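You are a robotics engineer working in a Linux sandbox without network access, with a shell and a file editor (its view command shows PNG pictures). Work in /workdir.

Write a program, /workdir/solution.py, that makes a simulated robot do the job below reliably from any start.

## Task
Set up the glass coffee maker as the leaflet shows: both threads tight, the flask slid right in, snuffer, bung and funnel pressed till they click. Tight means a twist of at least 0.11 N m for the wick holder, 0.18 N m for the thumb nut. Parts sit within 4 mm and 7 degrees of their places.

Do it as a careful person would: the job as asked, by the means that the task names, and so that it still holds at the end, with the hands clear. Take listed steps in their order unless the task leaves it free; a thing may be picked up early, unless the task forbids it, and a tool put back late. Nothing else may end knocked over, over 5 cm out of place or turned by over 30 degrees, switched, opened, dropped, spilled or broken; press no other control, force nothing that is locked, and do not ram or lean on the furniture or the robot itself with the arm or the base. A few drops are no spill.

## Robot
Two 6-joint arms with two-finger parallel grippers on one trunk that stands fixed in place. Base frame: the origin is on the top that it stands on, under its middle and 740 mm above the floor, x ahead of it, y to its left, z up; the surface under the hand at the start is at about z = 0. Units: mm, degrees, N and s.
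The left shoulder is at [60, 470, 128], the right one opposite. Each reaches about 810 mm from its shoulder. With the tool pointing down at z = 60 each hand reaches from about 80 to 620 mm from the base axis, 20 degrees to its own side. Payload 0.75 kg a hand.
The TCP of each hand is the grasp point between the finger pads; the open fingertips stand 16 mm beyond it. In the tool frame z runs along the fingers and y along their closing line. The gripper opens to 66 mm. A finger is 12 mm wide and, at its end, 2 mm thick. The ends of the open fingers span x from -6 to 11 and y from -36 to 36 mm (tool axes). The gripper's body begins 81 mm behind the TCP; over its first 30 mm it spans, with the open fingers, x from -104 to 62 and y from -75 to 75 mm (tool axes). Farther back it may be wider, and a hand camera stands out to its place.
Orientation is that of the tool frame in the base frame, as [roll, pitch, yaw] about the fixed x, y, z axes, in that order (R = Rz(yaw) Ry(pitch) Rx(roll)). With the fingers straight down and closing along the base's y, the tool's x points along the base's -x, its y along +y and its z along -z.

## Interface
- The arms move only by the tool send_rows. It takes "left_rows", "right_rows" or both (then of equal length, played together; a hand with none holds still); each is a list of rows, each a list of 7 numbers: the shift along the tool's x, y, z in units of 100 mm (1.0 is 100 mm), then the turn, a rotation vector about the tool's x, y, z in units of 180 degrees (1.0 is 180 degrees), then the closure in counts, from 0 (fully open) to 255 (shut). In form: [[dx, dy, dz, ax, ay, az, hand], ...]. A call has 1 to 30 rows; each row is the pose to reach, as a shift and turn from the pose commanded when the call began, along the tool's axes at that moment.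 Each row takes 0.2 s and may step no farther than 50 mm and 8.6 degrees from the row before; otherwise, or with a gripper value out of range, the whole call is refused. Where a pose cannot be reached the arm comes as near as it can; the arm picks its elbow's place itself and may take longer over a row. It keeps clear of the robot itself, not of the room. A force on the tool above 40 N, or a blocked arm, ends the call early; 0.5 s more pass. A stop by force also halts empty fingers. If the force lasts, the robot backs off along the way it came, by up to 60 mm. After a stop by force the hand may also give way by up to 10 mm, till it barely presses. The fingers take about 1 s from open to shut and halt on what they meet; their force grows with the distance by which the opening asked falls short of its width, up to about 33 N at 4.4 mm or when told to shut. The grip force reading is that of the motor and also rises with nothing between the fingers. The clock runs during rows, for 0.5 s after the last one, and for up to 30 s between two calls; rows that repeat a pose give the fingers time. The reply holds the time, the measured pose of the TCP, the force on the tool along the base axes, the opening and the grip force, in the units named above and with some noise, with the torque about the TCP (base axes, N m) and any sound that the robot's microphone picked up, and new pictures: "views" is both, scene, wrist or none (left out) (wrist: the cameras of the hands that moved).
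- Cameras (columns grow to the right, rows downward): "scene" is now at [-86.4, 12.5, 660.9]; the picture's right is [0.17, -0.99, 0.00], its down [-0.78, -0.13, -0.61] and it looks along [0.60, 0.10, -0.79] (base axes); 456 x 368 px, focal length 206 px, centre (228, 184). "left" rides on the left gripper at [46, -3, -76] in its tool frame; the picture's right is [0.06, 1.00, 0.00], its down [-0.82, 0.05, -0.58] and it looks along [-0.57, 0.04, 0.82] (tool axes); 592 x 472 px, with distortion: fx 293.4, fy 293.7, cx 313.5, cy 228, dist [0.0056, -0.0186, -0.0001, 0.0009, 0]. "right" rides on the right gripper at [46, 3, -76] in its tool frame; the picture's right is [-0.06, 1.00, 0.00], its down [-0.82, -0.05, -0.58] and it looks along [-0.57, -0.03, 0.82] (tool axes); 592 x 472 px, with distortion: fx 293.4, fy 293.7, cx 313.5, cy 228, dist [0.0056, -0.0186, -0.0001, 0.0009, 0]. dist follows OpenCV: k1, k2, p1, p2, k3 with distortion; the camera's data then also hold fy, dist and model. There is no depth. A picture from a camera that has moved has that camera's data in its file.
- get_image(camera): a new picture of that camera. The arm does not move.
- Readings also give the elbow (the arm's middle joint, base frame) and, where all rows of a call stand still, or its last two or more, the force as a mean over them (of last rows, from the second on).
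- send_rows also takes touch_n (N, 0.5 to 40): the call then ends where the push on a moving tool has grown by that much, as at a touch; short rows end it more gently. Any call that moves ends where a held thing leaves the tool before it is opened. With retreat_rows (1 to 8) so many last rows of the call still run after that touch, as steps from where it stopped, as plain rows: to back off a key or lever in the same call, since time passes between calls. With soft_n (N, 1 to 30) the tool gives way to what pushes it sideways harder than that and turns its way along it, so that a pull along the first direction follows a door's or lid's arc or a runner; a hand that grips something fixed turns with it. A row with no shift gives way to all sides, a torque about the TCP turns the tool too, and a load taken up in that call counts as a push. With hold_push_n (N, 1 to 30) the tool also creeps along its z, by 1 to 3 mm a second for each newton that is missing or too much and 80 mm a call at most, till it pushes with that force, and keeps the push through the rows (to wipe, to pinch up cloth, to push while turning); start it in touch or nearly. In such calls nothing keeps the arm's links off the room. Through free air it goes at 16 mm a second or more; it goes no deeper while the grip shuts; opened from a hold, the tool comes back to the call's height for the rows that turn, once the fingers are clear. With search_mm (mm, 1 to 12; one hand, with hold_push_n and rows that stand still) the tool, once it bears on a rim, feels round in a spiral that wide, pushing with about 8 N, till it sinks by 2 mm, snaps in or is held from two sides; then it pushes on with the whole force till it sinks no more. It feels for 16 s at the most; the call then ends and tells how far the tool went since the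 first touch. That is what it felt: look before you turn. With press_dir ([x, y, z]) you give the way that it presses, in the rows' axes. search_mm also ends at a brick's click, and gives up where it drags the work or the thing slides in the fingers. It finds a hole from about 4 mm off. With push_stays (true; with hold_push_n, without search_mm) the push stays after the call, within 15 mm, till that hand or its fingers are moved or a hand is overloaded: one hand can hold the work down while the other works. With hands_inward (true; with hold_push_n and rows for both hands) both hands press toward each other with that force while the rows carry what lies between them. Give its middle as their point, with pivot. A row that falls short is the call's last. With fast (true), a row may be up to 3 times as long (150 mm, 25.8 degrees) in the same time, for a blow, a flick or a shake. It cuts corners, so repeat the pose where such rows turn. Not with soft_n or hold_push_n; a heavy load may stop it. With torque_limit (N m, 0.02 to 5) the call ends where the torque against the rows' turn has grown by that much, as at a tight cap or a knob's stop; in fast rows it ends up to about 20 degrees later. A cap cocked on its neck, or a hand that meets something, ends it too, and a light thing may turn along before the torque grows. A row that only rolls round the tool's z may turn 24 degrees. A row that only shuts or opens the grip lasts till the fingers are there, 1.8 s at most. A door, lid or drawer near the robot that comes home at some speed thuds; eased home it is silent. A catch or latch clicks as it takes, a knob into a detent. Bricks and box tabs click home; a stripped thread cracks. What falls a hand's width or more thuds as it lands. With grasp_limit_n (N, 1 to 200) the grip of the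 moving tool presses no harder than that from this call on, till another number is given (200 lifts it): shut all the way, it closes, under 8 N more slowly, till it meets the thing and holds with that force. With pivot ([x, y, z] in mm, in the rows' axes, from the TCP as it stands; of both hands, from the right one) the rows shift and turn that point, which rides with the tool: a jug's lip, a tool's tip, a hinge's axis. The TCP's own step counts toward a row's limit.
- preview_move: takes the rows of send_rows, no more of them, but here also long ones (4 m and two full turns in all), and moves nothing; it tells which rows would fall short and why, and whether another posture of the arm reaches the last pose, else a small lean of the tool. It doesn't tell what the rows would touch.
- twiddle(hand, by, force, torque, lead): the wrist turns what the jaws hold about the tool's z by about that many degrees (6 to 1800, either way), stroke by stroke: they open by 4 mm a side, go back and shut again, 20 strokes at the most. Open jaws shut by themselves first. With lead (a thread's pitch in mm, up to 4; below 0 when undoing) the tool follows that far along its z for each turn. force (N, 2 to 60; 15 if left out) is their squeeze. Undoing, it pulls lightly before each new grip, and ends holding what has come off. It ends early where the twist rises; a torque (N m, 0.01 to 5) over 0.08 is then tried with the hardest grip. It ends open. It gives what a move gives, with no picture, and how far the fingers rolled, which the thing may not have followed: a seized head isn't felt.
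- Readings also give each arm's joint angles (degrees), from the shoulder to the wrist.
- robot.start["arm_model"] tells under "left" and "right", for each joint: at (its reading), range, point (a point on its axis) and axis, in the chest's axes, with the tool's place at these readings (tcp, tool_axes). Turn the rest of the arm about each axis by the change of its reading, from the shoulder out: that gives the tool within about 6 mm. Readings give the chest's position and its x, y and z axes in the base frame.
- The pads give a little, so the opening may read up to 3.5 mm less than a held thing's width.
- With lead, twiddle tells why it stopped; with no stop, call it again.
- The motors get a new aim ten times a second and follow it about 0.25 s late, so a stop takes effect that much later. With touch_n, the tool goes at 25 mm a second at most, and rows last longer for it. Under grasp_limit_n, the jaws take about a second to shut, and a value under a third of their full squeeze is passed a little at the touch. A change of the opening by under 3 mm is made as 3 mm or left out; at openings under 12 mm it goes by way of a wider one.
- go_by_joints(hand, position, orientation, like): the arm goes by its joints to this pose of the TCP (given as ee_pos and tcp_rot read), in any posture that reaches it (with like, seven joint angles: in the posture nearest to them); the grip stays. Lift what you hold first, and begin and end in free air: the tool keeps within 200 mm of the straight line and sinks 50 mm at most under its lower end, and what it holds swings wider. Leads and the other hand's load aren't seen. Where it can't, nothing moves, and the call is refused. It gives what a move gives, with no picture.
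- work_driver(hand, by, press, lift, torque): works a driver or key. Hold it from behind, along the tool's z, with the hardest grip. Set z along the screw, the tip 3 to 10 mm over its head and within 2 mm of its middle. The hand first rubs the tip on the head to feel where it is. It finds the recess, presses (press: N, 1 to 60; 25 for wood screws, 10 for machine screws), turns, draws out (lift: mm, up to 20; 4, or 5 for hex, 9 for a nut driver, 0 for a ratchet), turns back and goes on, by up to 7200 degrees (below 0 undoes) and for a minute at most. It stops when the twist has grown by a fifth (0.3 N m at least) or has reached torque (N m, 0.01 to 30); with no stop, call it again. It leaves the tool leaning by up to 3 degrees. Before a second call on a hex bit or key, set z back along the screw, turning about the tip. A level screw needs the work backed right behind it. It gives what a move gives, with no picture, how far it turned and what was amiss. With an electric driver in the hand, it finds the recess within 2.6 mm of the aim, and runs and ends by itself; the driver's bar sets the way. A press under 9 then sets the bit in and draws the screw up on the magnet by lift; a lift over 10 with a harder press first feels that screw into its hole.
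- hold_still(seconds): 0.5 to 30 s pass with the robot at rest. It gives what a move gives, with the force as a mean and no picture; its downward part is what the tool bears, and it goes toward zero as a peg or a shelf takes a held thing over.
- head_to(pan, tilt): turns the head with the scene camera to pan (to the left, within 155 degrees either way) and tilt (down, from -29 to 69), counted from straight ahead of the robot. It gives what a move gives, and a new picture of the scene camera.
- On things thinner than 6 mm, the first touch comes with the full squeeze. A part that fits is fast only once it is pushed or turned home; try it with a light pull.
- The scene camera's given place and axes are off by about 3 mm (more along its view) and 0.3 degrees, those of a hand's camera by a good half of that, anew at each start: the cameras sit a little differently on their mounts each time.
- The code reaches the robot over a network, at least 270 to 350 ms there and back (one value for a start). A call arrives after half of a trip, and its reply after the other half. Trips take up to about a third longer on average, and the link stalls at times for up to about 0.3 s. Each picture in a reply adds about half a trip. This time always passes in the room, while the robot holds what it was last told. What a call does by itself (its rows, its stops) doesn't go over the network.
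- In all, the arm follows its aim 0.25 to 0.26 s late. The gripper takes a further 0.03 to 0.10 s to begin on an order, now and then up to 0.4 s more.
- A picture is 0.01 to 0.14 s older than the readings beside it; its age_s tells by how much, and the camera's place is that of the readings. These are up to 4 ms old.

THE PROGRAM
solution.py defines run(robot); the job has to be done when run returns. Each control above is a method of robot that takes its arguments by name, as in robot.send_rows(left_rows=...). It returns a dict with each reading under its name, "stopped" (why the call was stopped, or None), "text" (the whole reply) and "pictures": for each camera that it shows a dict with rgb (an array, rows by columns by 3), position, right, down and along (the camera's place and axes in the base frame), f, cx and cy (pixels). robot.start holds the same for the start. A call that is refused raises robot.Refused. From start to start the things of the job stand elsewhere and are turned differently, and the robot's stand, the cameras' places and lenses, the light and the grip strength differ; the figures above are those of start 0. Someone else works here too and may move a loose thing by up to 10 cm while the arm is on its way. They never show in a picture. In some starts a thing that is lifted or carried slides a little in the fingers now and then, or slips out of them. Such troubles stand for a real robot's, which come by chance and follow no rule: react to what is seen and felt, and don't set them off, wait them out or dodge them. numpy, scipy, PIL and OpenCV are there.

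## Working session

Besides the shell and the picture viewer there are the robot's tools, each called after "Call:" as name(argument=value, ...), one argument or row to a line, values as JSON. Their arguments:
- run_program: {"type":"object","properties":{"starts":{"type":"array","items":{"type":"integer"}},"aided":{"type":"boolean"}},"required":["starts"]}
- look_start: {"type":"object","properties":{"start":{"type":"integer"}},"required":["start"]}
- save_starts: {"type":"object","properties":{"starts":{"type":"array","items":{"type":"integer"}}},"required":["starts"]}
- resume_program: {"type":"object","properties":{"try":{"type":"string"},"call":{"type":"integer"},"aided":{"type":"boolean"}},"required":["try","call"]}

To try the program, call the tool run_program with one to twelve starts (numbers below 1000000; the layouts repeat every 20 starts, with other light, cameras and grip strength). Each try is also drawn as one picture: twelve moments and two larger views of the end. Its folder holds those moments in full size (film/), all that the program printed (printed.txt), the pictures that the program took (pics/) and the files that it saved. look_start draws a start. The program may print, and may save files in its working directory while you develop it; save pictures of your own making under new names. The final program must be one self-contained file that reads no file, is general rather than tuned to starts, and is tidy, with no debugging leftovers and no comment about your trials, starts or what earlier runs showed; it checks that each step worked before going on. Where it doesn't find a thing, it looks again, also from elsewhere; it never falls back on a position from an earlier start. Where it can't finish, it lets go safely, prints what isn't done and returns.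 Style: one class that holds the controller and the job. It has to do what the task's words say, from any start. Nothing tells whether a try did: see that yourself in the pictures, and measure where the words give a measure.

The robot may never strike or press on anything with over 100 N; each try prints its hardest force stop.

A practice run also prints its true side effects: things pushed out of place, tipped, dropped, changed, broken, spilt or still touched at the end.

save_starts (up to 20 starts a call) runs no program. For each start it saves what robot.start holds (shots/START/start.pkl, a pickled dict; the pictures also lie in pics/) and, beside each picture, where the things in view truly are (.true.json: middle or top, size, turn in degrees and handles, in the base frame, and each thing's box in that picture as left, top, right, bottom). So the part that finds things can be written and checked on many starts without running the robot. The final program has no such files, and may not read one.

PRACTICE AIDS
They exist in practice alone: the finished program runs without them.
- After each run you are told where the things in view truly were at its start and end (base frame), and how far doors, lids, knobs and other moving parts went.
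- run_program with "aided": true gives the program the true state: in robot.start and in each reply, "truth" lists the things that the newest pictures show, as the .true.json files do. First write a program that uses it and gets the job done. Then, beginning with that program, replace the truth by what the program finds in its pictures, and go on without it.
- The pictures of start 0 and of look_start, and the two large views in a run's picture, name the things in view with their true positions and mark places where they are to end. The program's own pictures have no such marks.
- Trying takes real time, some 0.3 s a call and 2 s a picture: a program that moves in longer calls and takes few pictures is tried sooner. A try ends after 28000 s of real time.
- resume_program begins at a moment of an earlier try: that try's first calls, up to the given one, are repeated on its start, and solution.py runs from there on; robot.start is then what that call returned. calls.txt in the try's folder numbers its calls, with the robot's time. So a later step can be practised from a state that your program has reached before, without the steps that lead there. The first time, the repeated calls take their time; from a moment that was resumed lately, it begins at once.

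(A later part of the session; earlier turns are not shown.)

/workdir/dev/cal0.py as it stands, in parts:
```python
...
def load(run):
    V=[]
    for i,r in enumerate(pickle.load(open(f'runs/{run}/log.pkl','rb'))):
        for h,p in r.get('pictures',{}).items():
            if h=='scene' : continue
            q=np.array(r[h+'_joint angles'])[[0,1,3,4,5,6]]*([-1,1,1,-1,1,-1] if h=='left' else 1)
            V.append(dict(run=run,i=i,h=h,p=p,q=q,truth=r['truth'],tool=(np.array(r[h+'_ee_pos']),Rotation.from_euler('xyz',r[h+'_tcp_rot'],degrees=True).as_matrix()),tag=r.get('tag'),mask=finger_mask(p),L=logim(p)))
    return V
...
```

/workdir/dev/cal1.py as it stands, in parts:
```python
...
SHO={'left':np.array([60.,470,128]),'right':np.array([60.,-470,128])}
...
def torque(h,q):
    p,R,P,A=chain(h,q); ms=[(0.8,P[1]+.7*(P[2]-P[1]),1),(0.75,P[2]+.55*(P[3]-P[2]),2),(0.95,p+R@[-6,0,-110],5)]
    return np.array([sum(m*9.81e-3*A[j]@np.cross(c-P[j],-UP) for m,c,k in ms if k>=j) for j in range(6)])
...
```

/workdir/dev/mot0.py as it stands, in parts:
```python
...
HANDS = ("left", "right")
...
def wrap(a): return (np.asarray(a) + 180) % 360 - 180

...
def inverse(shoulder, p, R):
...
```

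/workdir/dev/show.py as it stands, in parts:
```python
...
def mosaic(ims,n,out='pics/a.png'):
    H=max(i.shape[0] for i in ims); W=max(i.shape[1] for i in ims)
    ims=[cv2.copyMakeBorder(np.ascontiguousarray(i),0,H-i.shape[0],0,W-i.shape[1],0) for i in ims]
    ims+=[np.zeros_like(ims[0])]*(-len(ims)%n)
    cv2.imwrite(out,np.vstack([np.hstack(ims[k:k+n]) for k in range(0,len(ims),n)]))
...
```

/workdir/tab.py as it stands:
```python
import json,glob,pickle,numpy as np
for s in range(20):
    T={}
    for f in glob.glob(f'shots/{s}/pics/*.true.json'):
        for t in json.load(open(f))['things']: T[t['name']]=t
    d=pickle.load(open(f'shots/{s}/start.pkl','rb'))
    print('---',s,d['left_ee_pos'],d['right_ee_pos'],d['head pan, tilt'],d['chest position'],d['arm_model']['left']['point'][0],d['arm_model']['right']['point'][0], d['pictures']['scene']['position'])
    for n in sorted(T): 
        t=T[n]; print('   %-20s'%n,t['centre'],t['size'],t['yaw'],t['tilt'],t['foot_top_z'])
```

```bash
cd /workdir; cat dev/cal0.py; cat dev/show.py; cat solution.py | sed -n '200,300p'; cat runs/006_start1/calls.txt | head -10; ls runs/006_start1
```

```text
import sys; sys.path.insert(0,'dev')
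from vis0 import *; from show import mosaic
np.set_printoptions(precision=2,suppress=True,linewidth=200)
def poses_of(truth,p):
    out={}
    for t in truth:
        if t['name']=='leaflet': continue
        R=turn(2,t['yaw']); c=np.array([*t['centre'][:2],0.])
        if t['name']=='coffee maker stand': c=c+15*R[:,0]
        out[t['name']]=(c,R)
    return out
def load(run):
    V=[]
    for i,r in enumerate(pickle.load(open(f'runs/{run}/log.pkl','rb'))):
        for h,p in r.get('pictures',{}).items():
            if h=='scene' : continue
            q=np.array(r[h+'_joint angles'])[[0,1,3,4,5,6]]*([-1,1,1,-1,1,-1] if h=='left' else 1)
            V.append(dict(run=run,i=i,h=h,p=p,q=q,truth=r['truth'],tool=(np.array(r[h+'_ee_pos']),Rotation.from_euler('xyz',r[h+'_tcp_rot'],degrees=True).as_matrix()),tag=r.get('tag'),mask=finger_mask(p),L=logim(p)))
    return V
def samples(v,S,RS,cam,names=None,ref=None):
    poses=poses_of(v['truth'],None); out=[]
    for n,(c,R) in poses.items():
        if names and n not in names: continue
        dist=np.linalg.norm(c-cam[0]); step=max(1.,dist/293*3)
        if ((c+[0,0,50]-cam[0])@cam[1])[2]<0 or dist>520: continue
        eye=(cam[0]-c)@R; P,M=edges(S[n],eye,S[n],step); P=P@R.T+c; M=M@R.T
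        X=(P-cam[0])@cam[1]; uv=np.nan_to_num(project(v['p'],X),nan=-9)
        ok=(X[:,2]>20)&(uv>4).all(1)&(uv<[587,467]).all(1); ok[ok]=v['mask'][uv[ok,1].astype(int),uv[ok,0].astype(int)]==0
        if ok.sum()<5: continue
        ok[ok]=visible(S,RS,poses,P[ok],cam[0])
        if ok.sum()>4: out.append(dict(n=n,P=P[ok],M=M[ok],ok=ok,eye=eye,step=step,pose=(c,R)))
    return out
def draw(v,S,RS,cam,k=1,crop=None):
    im=cv2.resize(v['p']['rgb'][:,:,::-1],None,fx=k,fy=k,interpolation=cv2.INTER_CUBIC)
    for s in samples(v,S,RS,cam):
        for u in project(v['p'],(s['P']-cam[0])@cam[1]): cv2.circle(im,tuple(np.round(((u+.5)*k-.5)).astype(int)),0 if k<3 else 1,(0,255,0),-1)
    im=np.ascontiguousarray(im[::-1,::-1]); cv2.putText(im,f"{v['i']}",(10,40),0,1,(0,255,255),2); return im
def moved(cam,d): return cam[0]+cam[1]@d[:3],cam[1]@Rotation.from_rotvec(np.radians(d[3:])).as_matrix()
def coarse(v,S,RS,cam,rad=36):
    ss=samples(v,S,RS,cam,[n for n in S if n not in('funnel holder','glass funnel')])
    if not ss: return cam,0
    A,B=[cv2.GaussianBlur(a*(1-v['mask']),(0,0),1.5) for a in tensor(v['L'])]; P=np.vstack([s['P'] for s in ss]); M=np.vstack([s['M'] for s in ss]); best=(-9,)
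    g=np.arange(-rad,rad+1,2); sh=np.stack(np.meshgrid(g,g),-1).reshape(-1,2)
    for roll in np.arange(-4,4.1,2) if rad>20 else (0,):
        c2=moved(cam,np.array([0,0,0,0,0,roll])); uv=project(v['p'],(P-c2[0])@c2[1]); n=unit((M@c2[1])[:,:2])
        q=np.round(uv).astype(int)[:,None]+sh; x=np.clip(q[...,0],0,591); y=np.clip(q[...,1],0,471)
        sc=(A[y,x]*(n[:,:1]**2-n[:,1:]**2)+B[y,x]*2*n[:,:1]*n[:,1:]).mean(0); k=sc.argmax()
        if sc[k]>best[0]: best=(sc[k],c2,sh[k])
    return moved(best[1],np.degrees(np.array([0,0,0,best[2][1],-best[2][0],0])/v['p']['f'])),best[0]
def lin(v,ss,cam,reach):
    P=np.vstack([s['P'] for s in ss]); M=np.vstack([s['M'] for s in ss]); X=(P-cam[0])@cam[1]; uv=project(v['p'],X); n=unit((M@cam[1])[:,:2])
    r,g=find_edges(v['L'],uv,n,reach); G=v['p']['f']/X[:,2:]*np.c_[n,-(n*X[:,:2]).sum(1)/X[:,2]]
    J=np.c_[-G,np.radians(np.cross(G,X))]; w=(g/(g+.03))**2/(1+(r/(reach*.3))**2)**2
    return J,r,w,G
def fit(v,S,RS,cam0,cam,sig=(8,3),reaches=(8,8,6,5,4,3,3,2,2),names=None):
    W=np.diag(1/np.repeat(sig,3)**2.)
    for reach in reaches:
        ss=samples(v,S,RS,cam,names)
        if not ss: return cam,0,W
        J,r,w,G=lin(v,ss,cam,reach); e=np.r_[(cam[0]-cam0[0])@cam[1],np.degrees(Rotation.from_matrix(cam0[1].T@cam[1]).as_rotvec())]
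        H=J.T@(J*w[:,None])/(reach/2)**2; d=np.linalg.solve(H+W,J.T@(w*r)/(reach/2)**2-W@e); cam=moved(cam,d)
    return cam,w.mean(),H
def err(v,cam):
    c0=cam_of(v['p']); p,R=v['tool']; dR=cam[1]@c0[1].T; tp=cam[0]+dR@(p-c0[0])
    return np.r_[tp-p,np.degrees(Rotation.from_matrix(dR).as_rotvec())]
if __name__=='__main__':
    V=load('006_start1'); S=shapes(P0); RS={n:rasters(s) for n,s in S.items()}; ims=[]
    for v in V:
        if v['tag']: continue
        c0=cam_of(v['p']); c,sc=coarse(v,S,RS,c0); c,w,H=fit(v,S,RS,c0,c,names=[n for n in S if n not in('funnel holder','glass funnel')]); v['cam']=c; e=err(v,c); R=v['tool'][1]
        print(v['i'],v['h'][0],v['q'].round(0),'%.2f %.2f'%(sc,w),e.round(1),'tool',np.r_[e[:3]@R,e[3:]@R].round(1)); ims.append(draw(v,S,RS,c,2)[::1,::1])
    mosaic([ims[k] for k in (3,5,25,27)],2)
import sys,pickle,cv2,numpy as np
def mosaic(ims,n,out='pics/a.png'):
    H=max(i.shape[0] for i in ims); W=max(i.shape[1] for i in ims)
    ims=[cv2.copyMakeBorder(np.ascontiguousarray(i),0,H-i.shape[0],0,W-i.shape[1],0) for i in ims]
    ims+=[np.zeros_like(ims[0])]*(-len(ims)%n)
    cv2.imwrite(out,np.vstack([np.hstack(ims[k:k+n]) for k in range(0,len(ims),n)]))
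if __name__=='__main__':
    L=pickle.load(open(sys.argv[1]+'/log.pkl','rb')); ims=[]
    for i,r in enumerate(L):
        if r.get('tag') and r['pictures']:
            for c,p in r['pictures'].items():
                im=np.ascontiguousarray(p['rgb'][::-1,::-1,::-1]); cv2.putText(im,f"{i} {r['tag']}",(150,460),0,0.7,(0,255,255),2); ims.append(im[150:,100:460])
    print(len(ims)); mosaic(ims,6)
    def travel(self, h, goal, views=None):
        way = self.plan(h, goal)
        if way is None: print('no way', h, goal); return False
        poses = self.sample(way, 30, 6)
        q = follow(inverse(self.shoulder[h], poses[:, :3], axes_of(poses)), self.joints(h))
        frames = [forward(self.shoulder[h], x - self.sag(x)) for x in q[1:]]
        frames += frames[-1:] * 2
        while frames:
            part, frames = frames[:26], frames[26:]
            if not self.rows(h, part, **({"views": views} if views and not frames else {})): return False
        return True

    def obstacles_from_truth(self, truth):
        P = []; self.blocks = []
        for t in truth:
            x, y, _ = t['centre']; R = turn(2, t['yaw']); c = np.array([x, y, 0.])
            def box(lo, hi, extra=()):
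                N = np.vstack([np.eye(3), -np.eye(3)] + [e[0] for e in extra]); o = np.r_[hi, -np.array(lo), [e[1] for e in extra]]
                N = N @ R.T; self.blocks.append((N, o + N @ c))
            if t['name'] == 'coffee maker stand':
                P += [(*(c + R[:, 0] * 15)[:2], 62, 0, 14), (*(c - R[:, 0] * 62)[:2], 12, 0, 207)]
            elif t['name'] == 'leaflet': box([-210, -97, 0], [210, 97, 265], [([0, -.89, .45], 88)])
            elif t['name'] == 'funnel holder': box([-75, -40, 0], [75, 40, 20]); box([-65, -35, 0], [10, 40, 130]); box([25, -25, 0], [75, 25, 65])
            elif t['name'] == 'flask bracket': box([-58, -28, 0], [58, 28, 20])
            else: P.append((x, y, t['size'][0] / 2, *t['foot_top_z']))
        self.posts = np.array(P)
def run(robot):
    j=Job(robot); j.log.append(dict(robot.start))
    T={t['name']:t for t in robot.start['truth']}
    j.obstacles_from_truth(T.values())
    C={n:np.array(t['centre']) for n,t in T.items()}
    rng=np.random.default_rng(1)
    u=turn(2,T['coffee maker stand']['yaw'])[:,0]
    ring=C['coffee maker stand']*[1,1,0]+15*u; post=ring-77*u
    def view(h,c,th,off,tag,dpsi=0):
        s=j.shoulder[h]; base=np.degrees(np.arctan2(c[1]-s[1],c[0]-s[0]))+dpsi
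        for d in (0,15,-15,30,-30,45,-45,60,-60,80,-80,100,-100):
            v=np.array([0,0,0,base+d,0,th]); v[:3]=c-axes_of(v)@np.array(off,float)
            if j.usable(h,v,10) and j.travel(h,v,'wrist'):
                j.log[-1]['tag']=tag; return
        print('none',tag,th,off)
    def park(h):
        j.travel(h,[300,(380 if h=='left' else -380),300,0,0,0])
    park('left')
    h='right'
    view(h,C['thumb nut'],10,[10,0,50],'nut'); view(h,C['thumb nut'],40,[0,0,45],'nut',60)
    view(h,C['flask bracket'],-10,[10,0,70],'bracket'); view(h,C['flask bracket'],30,[10,0,70],'bracket',-60);view(h,C['flask bracket'],45,[0,0,60],'bracket',-60);view(h,C['flask bracket'],45,[0,0,60],'bracket',30)
    view(h,post+[0,0,190],-10,[10,0,55],'post');view(h,post+[0,0,190],20,[10,0,55],'post');view(h,post+[0,0,185],55,[-10,0,45],'post');view(h,post+[0,0,185],55,[-10,0,45],'post',45)
    view(h,ring,20,[10,0,100],'stand',60);view(h,ring,40,[10,0,100],'stand',60)
    view(h,C['wick holder'],40,[0,0,40],'wick');view(h,C['wick holder'],30,[5,0,50],'wick')
    for k in range(22):
        c=[ring+[0,0,50],ring+[0,0,100],C['spirit burner'],C['flask bracket'],C['wick holder']][k%5]
        view(h,c,rng.uniform(-10,50),[-10,0,rng.uniform(120,260)],None,rng.uniform(-100,100))
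    park('right'); h='left'
    view(h,C['rubber bung'],10,[10,0,50],'bung');view(h,C['rubber bung'],45,[0,0,50],'bung',-40)
    view(h,C['coffee flask']+[0,0,55],0,[10,0,55],'flask');view(h,C['coffee flask']+[0,0,10],50,[-20,0,95],'flask',-60);view(h,C['coffee flask']+[0,0,50],55,[-15,0,60],'flask',-60)
    view(h,C['funnel lid'],5,[10,0,65],'lid');view(h,C['funnel lid'],45,[0,0,65],'lid',60)
    view(h,C['glass funnel']+[0,0,100],0,[10,0,70],'funnel');view(h,C['glass funnel']+[0,0,50],55,[-25,0,110],'funnel',-90);view(h,C['glass funnel']+[0,0,-50],45,[-25,0,130],'funnel',-90)
    view(h,C['filter rod']+[0,0,25],50,[-10,0,70],'rod',-90);view(h,C['filter rod']+[0,0,25],20,[0,0,90],'rod',-60)
    for k in range(22):
        c=[ring+[0,0,50],ring+[0,0,100],C['rubber bung'],C['coffee flask'],C['wick holder']][k%5]
        view(h,c,rng.uniform(-10,50),[-10,0,rng.uniform(120,260)],None,rng.uniform(-100,100))
    pickle.dump(j.log,open('log.pkl','wb'))
1 3.5 s send_rows
2 7.6 s send_rows
3 11.9 s send_rows
4 13.4 s send_rows
5 14.8 s send_rows
6 16.3 s send_rows
7 17.7 s send_rows
8 19.1 s send_rows
9 23.8 s send_rows
10 27.7 s send_rows
calls.txt
film
film.png
log.pkl
pics
printed.txt
solution.py
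```

Call:
look_start(
  start=1,
)

```text
clock: 0.0
left_ee_pos: [265.3, 115.7, 297.3]
left_tcp_rot: [179.1, -0.5, 179.7]
left_force: [0.0, -0.3, -1.1]
left_torque: [0.02, 0.02, 0.0]
left_finger_gap: 66.0
left_finger_force: 0.0
left_joint angles: [59.9, 13.3, 0.0, 59.0, 0.0, 108.7, 59.6]
left_elbow: [123.9, 360.0, 405.9]
right_ee_pos: [303.7, -181.4, 297.3]
right_tcp_rot: [-179.1, -0.8, -179.7]
right_force: [-0.3, 0.5, 0.6]
right_torque: [0.01, 0.01, -0.02]
right_finger_gap: 66.0
right_finger_force: 0.2
right_joint angles: [49.8, 6.3, 0.0, 68.8, 0.1, 106.2, 49.5]
right_elbow: [119.0, -400.2, 420.1]
chest position: [-0.0, -0.0, 128.1]
chest axes: [[1.0, -0.0004, 0.0], [0.0004, 1.0, 0.0], [0.0, 0.0, 1.0]]
head pan, tilt: [2.7, 58.2]
pictures: runs/007_start1/pics/000_scene.png, runs/007_start1/pics/000_right.png, runs/007_start1/pics/000_left.png
```

View /workdir/runs/007_start1/pics/000_scene.png

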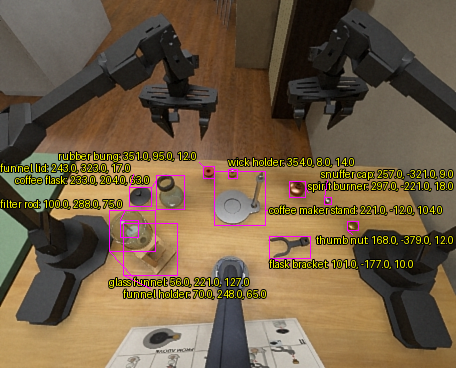

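View /workdir/runs/006_start1/film.png

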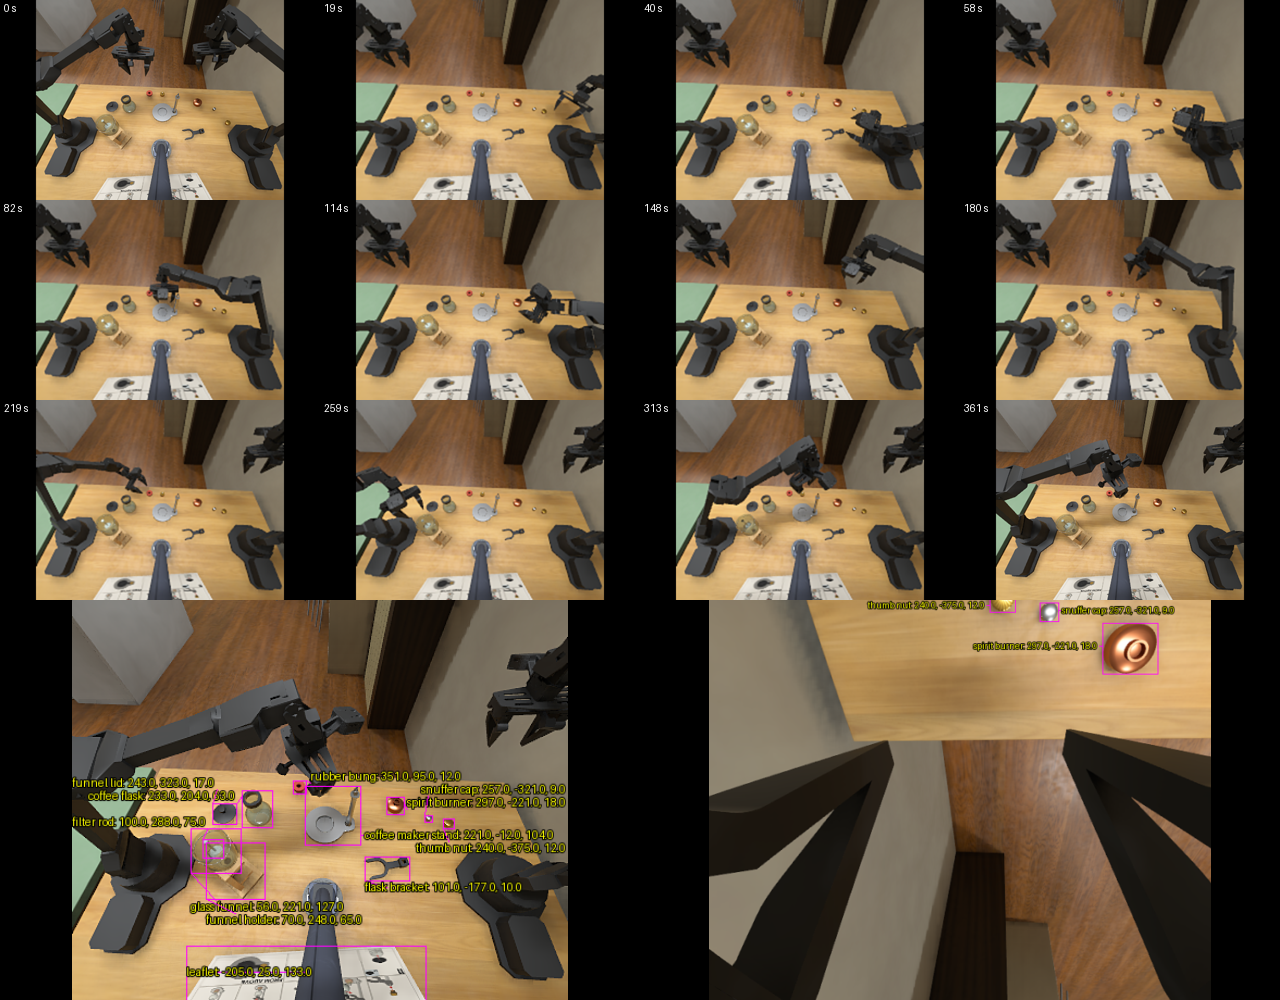

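```bash
cd /workdir; cat > dev/an5.py <<'E'
import sys; sys.path.insert(0,'dev')
from cal1 import *
V,X,P=pickle.load(open('dev/cal.pkl','rb'))
for h in HANDS: print(h); print(X[h].reshape(5,6))
print({k:float(x) for k,x in P.items()})
L=pickle.load(open('runs/006_start1/log.pkl','rb'))
print(L[3]['text'][:1500]); print(L[3].keys())
for i,r in enumerate(L[:8]): print(i,list(r.get('pictures',{})),[(t['name'][:5],t['centre']) for t in r.get('truth',[]) if 'nut' in t['name']],len(r.get('truth',[])))
D=[]
prev={}
for r in L[1:]:
    h=r.get('hand')
    if not h or r.get('odd'): continue
    p=np.array(r[h+'_ee_pos']);R=Rotation.from_euler('xyz',r[h+'_tcp_rot'],degrees=True).as_matrix()
    q=inverse(SHO[h],p,R); c=inverse(SHO[h],*r['aim'][h])
    qq=np.array(r[h+'_joint angles'])[[0,1,3,4,5,6]]*([-1,1,1,-1,1,-1] if h=='left' else 1)
    D.append((h,q,wrap(q-c),torque(h,q),wrap(q-qq),r.get(h+'_mean force'),r[h+'_torque']))
for d in D[::3]: print(d[0][0],d[1].round(0),d[2].round(2),d[3].round(1),d[4].round(2))
E
python3 dev/an5.py
```

```text
left
[[ 0.6  -0.43  0.7  -1.67 -0.76  3.62]
 [ 0.   -0.01 -0.04 -0.16 -0.11 -0.  ]
 [ 0.   -0.    0.    0.01 -0.01 -0.  ]
 [ 0.65 -0.87 -1.22 -0.06 -0.03 -0.01]
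 [-0.2   1.07  0.6   0.09  0.09  0.02]]
right
[[ 1.26  0.6  -0.97 -3.88  2.31 -0.18]
 [-0.   -0.05 -0.03 -0.22 -0.47  0.  ]
 [-0.    0.   -0.    0.09  0.03  0.  ]
 [-2.1  -0.23  2.61 -0.12  0.12  0.12]
 [ 3.24  1.26 -3.72 -0.24  0.11  0.04]]
{'sh': 11.73, 'rr': 27.79, 'rz': 5.04, 'D': 72.08, 'pr': 6.89, 'cr': 11.65, 'cz0': 174.01, 'cz1': 176.49, 'sq': 4.59, 'sqz': 193.88, 'tr': 2.3, 'lw0': 24.9, 'lw1': 16.74, 'fr': 10.82, 'fz': 22.9, 'bz1': 21.22, 'bz2': 25.98, 'bn': 10.88, 'bi': 7.85, 'wz': 14.81, 'wr': 4.63, 'wz2': 21.57, 'wk': 3.33, 'sz': 15.25, 'nz': 11.38, 'nr': 9.51, 'nz2': 21.28, 'uz': 14.01, 'ur': 14.08, 'uh': 8.68, 'fc': 35.6, 'fn': 18.74, 'cr_': 25.84, 'c0': 110.25, 'c1': 124.96, 'ci': 18.64, 'l0': 3.48, 'l1': 8.78, 'l2': 12.19, 'ls': 4.71, 'k0': 25.55, 'kr': 10.23, 'lp': 30.74, 'h0': -58.19, 'hw': 11.57, 'h1': -33.06, 'hx': -45.42, 'hs': 4.79, 'aw': 8.85, 'bt': 8.64, 'fi': 19.87, 'fx': 26.99, 'fb': 219.33, 'f0': 144.78, 'f1': 176.79, 'nk': 14.06, 'tb': 6.76, 'k1': 116.64, 'kw': 6.52, 'd0': 58.72, 'd1': 72.04, 'dr': 10.19, 'rs': 3.03, 'b1': 11.35, 'px0': -55.9, 'px1': -6.77, 'py0': -23.81, 'py1': 22.86, 'p0': 117.57, 'p1': 128.61, 'q0': 38.71, 'q1': 48.97, 'w1': 33.61, 'kx0': 30.54, 'kx1': 69.56, 'ky0': -22.84, 'ky1': 16.19, 'kz': 64.22}
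clock: 11.9
left_ee_pos: [298.8, 379.6, 301.9]
left_tcp_rot: [-179.9, 0.2, -179.7]
left_force: [1.5, -1.3, 1.8]
left_torque: [0.0, -0.04, 0.05]
left_finger_gap: 66.0
left_finger_force: 0.1
left_joint angles: [20.7, -18.2, 0.0, 94.7, 0.1, 103.3, 20.9]
left_elbow: [24.9, 483.1, 432.0]
right_ee_pos: [199.5, -414.1, 99.5]
right_tcp_rot: [-179.9, 38.7, -50.7]
right_force: [0.8, -0.7, 1.8]
right_torque: [-0.03, 0.08, -0.01]
right_finger_gap: 66.0
right_finger_force: 0.1
right_joint angles: [-10.7, -14.9, 0.0, 141.3, 23.9, 85.5, -148.7]
right_elbow: [40.9, -466.1, 433.1]
right hand out of reach, approached as far as the arm can: row 16 (row 16: the arm would meet the robot's body; short by 26.0 mm and 0.0 degrees)
right joints allow a turn about the tool's z of: [0.0, -20.0]
chest position: [-0.0, -0.0, 128.1]
chest axes: [[1.0, 0.0, 0.0], [0.0, 1.0, 0.0], [0.0, 0.0, 1.0]]
head pan, tilt: [2.7, 58.2]
dict_keys(['stopped', 'text', 'clock', 'left_ee_pos', 'left_tcp_rot', 'left_force', 'left_torque', 'left_finger_gap', 'left_finger_force', 'left_joint angles', 'left_elbow', 'right_ee_pos', 'right_tcp_rot', 'right_force', 'right_torque', 'right_finger_gap', 'right_finger_force', 'right_joint angles', 'right_elbow', 'right hand out of reach, approached as far as the arm can', "right joints allow a turn about the tool's z of", 'chest position', 'chest axes', 'head pan, tilt', 'truth', 'pictures', 'aim', 'call', 'hand', 'odd'])
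0 ['scene', 'right', 'left'] [('thumb', [168.0, -379.0, 12.0])] 12
1 [] [('thumb', [168.0, -379.0, 12.0])] 12
2 ['right'] [('thumb', [240.0, -375.0, 12.0])] 12
3 ['right'] [('thumb', [240.0, -375.0, 12.0])] 12
4 ['right'] [('thumb', [240.0, -375.0, 12.0])] 12
5 ['right'] [('thumb', [240.0, -375.0, 12.0])] 12
6 ['right'] [('thumb', [240.0, -375.0, 12.0])] 12
7 ['right'] [('thumb', [240.0, -375.0, 12.0])] 12
l [-21. -18.  95.  -0. 103. -21.] [-0.13  0.48  0.33 -0.08  0.1  -0.45] [ 0.   3.1  4.  -0.   0.1 -0. ] [ 0.11 -0.05 -0.02  0.02  0.01 -0.01]
r [107.  -8. 134. -36.  56. 107.] [ 0.1  -0.28 -0.68  1.25  0.09 -0.62] [ 0.   3.7  3.3  0.4 -0.1  0. ] [-0.   -0.02 -0.05 -0.02  0.12  0.12]
r [ 61.  18.  65.   9. 100.  75.] [ 0.53  1.29  1.07 -0.89 -0.61  0.44] [ 0.   7.2  3.9 -0.1 -0.  -0. ] [ 0.06 -0.05 -0.07 -0.06 -0.02  0.11]
r [  40.   -4.  116.   60.   63. -100.] [-0.31 -0.06  0.59 -1.13 -0.6  -0.18] [ 0.   4.8  4.  -0.6 -0.1 -0. ] [ 0.01 -0.02 -0.02 -0.03  0.02  0.02]
r [ 48.  27.  98.  49.  32. -78.] [-0.42  0.4   0.85 -0.81 -0.56 -0.09] [ 0.   7.9  3.7 -0.3  0.1 -0. ] [-0.03  0.   -0.    0.17 -0.04 -0.04]
r [ 89. -18. 126. -41.  38.  59.] [ 1.03  0.96  0.89 -1.38  0.66  1.81] [ 0.   3.5  4.3  0.3  0.3 -0. ] [-0.03  0.01 -0.08 -0.05  0.02  0.  ]
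r [ 65.  34.  40.  -7. 100.  43.] [ 0.4   2.12  0.95 -0.22 -0.47 -0.47] [ 0.   8.8  4.   0.1  0.1 -0. ] [-0.05  0.06 -0.02  0.01  0.02  0.04]
r [  38.    0.   95.    6.   87. -105.] [ 0.45  1.64 -0.   -0.67  0.1   0.61] [ 0.   5.3  3.9 -0.1 -0.   0. ] [-0.08 -0.02 -0.04  0.03  0.06 -0.08]
r [ 56.  32.  58.  20.  94. -98.] [-0.11  2.31  0.38 -0.54 -0.34  0.41] [ 0.   8.6  3.9 -0.3 -0.1  0. ] [-0.03 -0.02 -0.01  0.08 -0.06  0.  ]
r [ 88.  -9. 102.  -6.  90. -64.] [-0.15  1.37  0.28  0.06 -0.17  0.15] [ 0.   4.3  4.   0.  -0.   0. ] [-0.04 -0.03 -0.03  0.01  0.08 -0.04]
r [   8.   -3.  122.   38.   72. -114.] [ 0.4   1.18  0.08 -0.8  -0.31  0.48] [ 0.   4.4  3.4 -0.5 -0.2  0. ] [ 0.03 -0.01 -0.06 -0.    0.08 -0.01]
r [ 68.  21.  73.   4.  80. -32.] [-0.36  0.92  0.14  0.07 -0.16  0.4 ] [ 0.   7.7  4.1 -0.1  0.1 -0. ] [ 0.06 -0.05 -0.    0.01  0.01  0.06]
l [-52.  22.  93.   0.  56.  -0.] [ 0.17  0.24  1.17  0.07 -0.04 -0.35] [ 0.   7.5  3.8 -0.   0.2 -0. ] [-0.02 -0.06  0.09 -0.03 -0.13 -0.05]
l [-10.  -3. 130. -49.  77. 128.] [ 0.23 -0.13  0.5   0.34 -0.14 -0.37] [ 0.   4.   3.   0.5 -0.4  0. ] [ 0.01 -0.03 -0.03 -0.03  0.04  0.01]
l [ 14. -21. 159. -55.  59. 130.] [ 0.15 -0.4   0.44 -0.04 -0.27 -0.65] [ 0.   1.5  2.7  0.4 -0.4  0. ] [-0.    0.03  0.05 -0.04 -0.04  0.  ]
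l [-45.   4. 111. -30.  98. 140.] [ 0.33  0.13  0.17 -0.23 -0.21 -0.51] [ 0.   5.   3.2  0.4 -0.5  0. ] [ 0.02 -0.01 -0.01 -0.07  0.   -0.05]
l [-74.  29.  43.   3. 107. -63.] [ 0.23  0.99  0.48  0.07 -0.24  0.16] [ 0.   8.2  3.9 -0.1  0.   0. ] [ 0.01 -0.06  0.11  0.02 -0.08 -0.04]
l [ -87.    6.  111.   49.   65. -105.] [-0.35  0.55 -0.26 -0.45  0.33  0.1 ] [ 0.   5.7  3.7 -0.5 -0.1 -0. ] [-0.08  0.02 -0.08  0.1   0.03 -0.1 ]
l [-66.  27.  42.  -4. 109.  60.] [ 0.18  0.46  0.83  0.06 -0.04 -0.56] [ 0.   8.   3.8  0.1  0.1 -0. ] [-0.06 -0.11  0.13  0.02 -0.1  -0.06]
l [-33. -39. 137. -25.  60.  54.] [-0.97  0.33  0.36  0.67 -0.64 -1.38] [0.  1.2 4.3 0.3 0.3 0. ] [ 0.03 -0.04 -0.03 -0.08  0.06  0.01]
l [-60. -16. 105. -15.  61.  30.] [-0.4   1.19  0.02  0.4   0.23 -0.08] [0.  3.9 4.5 0.2 0.4 0. ] [ 0.04  0.02 -0.03 -0.07 -0.01  0.  ]
l [-28.  20. 101. -57.  62. 108.] [-0.27  0.21  1.23  0.27 -0.35 -0.46] [ 0.   7.1  3.6  0.6 -0.2 -0. ] [ 0.04 -0.01 -0.   -0.    0.1  -0.04]
l [-50.  -1.  95.  -3.  71.  12.] [-0.38  0.15  1.14  0.19 -0.01 -0.33] [0.  5.5 4.3 0.1 0.3 0. ] [ 0.03 -0.04  0.06  0.06 -0.03 -0.08]
l [-72.  31.  51.   2. 101.  42.] [ 0.24  0.48  0.87 -0.4  -0.02 -0.57] [ 0.   8.5  4.   0.   0.  -0. ] [ 0.   -0.02 -0.03 -0.05  0.03 -0.09]
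```

```bash
cd /workdir; ls runs/004_start1/pics | head -40; sed -n '/def run/,$p' runs/004_start1/solution.py; python3 tab.py | sed -n '1,28p' | cut -c1-200
```

```text
000_left.json
000_left.png
000_right.json
000_right.png
000_scene.json
000_scene.png
150_right.json
150_right.png
153_right.json
153_right.png
155_right.json
155_right.png
157_right.json
157_right.png
160_right.json
160_right.png
161_left.json
161_left.png
162_left.json
162_left.png
162_scene.json
162_scene.png
def run(robot):
    b=B(robot)
    b.joints('right',[300,-260,300],DOWN)
    b.joints('left',[300,200,300],DOWN)
    for h,c in (('right',np.array([300,-260,300.])),('left',np.array([300,200,300.]))):
        for ax in range(3):
            e=np.eye(3)[ax]
            for t in (3,6,9,12,15,18,15,12,9,6,3,0,-3,-6,-9,-12,-15,-18,-10,0):
                b.go(h,c+e*t,tag='fr',rest=1)
    b.note(robot.hold_still(seconds=5))
    b.go('right',[300,-120,330],rz(90)@ry(-55)@DOWN)
    for yaw in (0,-45,-90,-135,-180):
        b.go('left',[300,130,290],rz(yaw)@DOWN,g=0 if yaw!=-180 else 255); b.pic('right','grip')
    b.go('left',[300,130,290],rz(-90)@DOWN,g=128,views='wrist')
    b.go('left',[300,130,290],rz(0)@DOWN,g=255,views='both')
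    b.dump()
--- 0 [258.0, 131.3, 297.3] [278.0, -75.7, 296.1] [9.7, 52.4] [0.1, 0.1, 127.9] [60.0, 470.0, -48.0] [60.0, -470.0, -48.0] [-86.4  12.5 660.9]
   coffee flask         [527.0, 266.0, 63.0] [80.0, 80.0, 126.0] 58.0 0 [0.0, 126.0]
   coffee maker stand   [453.0, 55.0, 104.0] [154.0, 124.0, 207.0] 81.0 0 [0.0, 207.0]
   filter rod           [384.0, 361.0, 75.0] [34.0, 34.0, 117.0] 69.0 0 [16.0, 133.0]
   flask bracket        [481.0, -243.0, 10.0] [116.0, 56.0, 20.0] 75.0 0 [0.0, 20.0]
   funnel holder        [362.0, 315.0, 65.0] [150.0, 80.0, 130.0] 69.0 0 [0.0, 130.0]
   funnel lid           [590.0, 402.0, 17.0] [74.0, 74.0, 34.0] 74.0 0 [0.0, 34.0]
   glass funnel         [355.0, 286.0, 127.0] [70.0, 70.0, 217.0] 69.0 0 [18.0, 235.0]
   leaflet              [174.0, -92.0, 133.0] [420.0, 193.0, 265.0] 92.0 0 [0.0, 265.0]
   rubber bung          [569.0, 77.0, 12.0] [42.0, 42.0, 24.0] 67.0 0 [0.0, 24.0]
   snuffer cap          [588.0, -217.0, 9.0] [18.0, 18.0, 18.0] 84.0 0 [0.0, 18.0]
   spirit burner        [502.0, -86.0, 18.0] [52.0, 52.0, 36.0] 71.0 0 [0.0, 36.0]
   thumb nut            [452.0, -352.0, 12.0] [28.0, 28.0, 23.0] 68.0 0 [0.0, 23.0]
   wick holder          [579.0, -5.0, 14.0] [31.0, 31.0, 27.0] 120.0 0 [0.0, 27.0]
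--- 1 [265.3, 115.7, 297.3] [303.7, -181.4, 297.3] [2.7, 58.2] [-0.0, -0.0, 128.1] [60.0, 470.0, -48.0] [60.0, -470.0, -48.0] [-91.4   3.3 653.7]
   coffee flask         [233.0, 204.0, 63.0] [80.0, 80.0, 126.0] 69.0 0 [0.0, 126.0]
   coffee maker stand   [221.0, -12.0, 104.0] [154.0, 124.0, 207.0] 94.0 0 [0.0, 207.0]
   filter rod           [100.0, 288.0, 75.0] [34.0, 34.0, 117.0] 57.0 0 [16.0, 133.0]
   flask bracket        [101.0, -177.0, 10.0] [116.0, 56.0, 20.0] 104.0 0 [0.0, 20.0]
   funnel holder        [70.0, 248.0, 65.0] [150.0, 80.0, 130.0] 57.0 0 [0.0, 130.0]
   funnel lid           [243.0, 323.0, 17.0] [74.0, 74.0, 34.0] 119.0 0 [0.0, 34.0]
   glass funnel         [56.0, 221.0, 127.0] [70.0, 70.0, 217.0] 57.0 0 [18.0, 235.0]
   rubber bung          [351.0, 95.0, 12.0] [42.0, 42.0, 24.0] 110.0 0 [0.0, 24.0]
   snuffer cap          [257.0, -321.0, 9.0] [18.0, 18.0, 18.0] 61.0 0 [0.0, 18.0]
   spirit burner        [297.0, -221.0, 18.0] [52.0, 52.0, 36.0] 106.0 0 [0.0, 36.0]
   thumb nut            [168.0, -379.0, 12.0] [28.0, 28.0, 23.0] 70.0 0 [0.0, 23.0]
   wick holder          [354.0, 8.0, 14.0] [31.0, 31.0, 27.0] 67.0 0 [0.0, 27.0]
--- 2 [300.1, 468.7, 323.9] [311.5, -280.3, 323.8] [2.2, 53.7] [-0.1, -0.3, 127.9] [60.0, 470.0, -48.0] [60.0, -470.0, -48.0] [-86.7   2.8 659.2]
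```

```bash
cd /workdir; python3 -c "
import sys; sys.path.insert(0,'dev')
from show import mosaic; import cv2
g=lambda n: cv2.imread('runs/004_start1/pics/'+n+'.png')
mosaic([g('150_right'),g('155_right'),g('160_right'),g('000_left'),g('161_left'),g('162_left')],3)"
```

```text
(no output)
```

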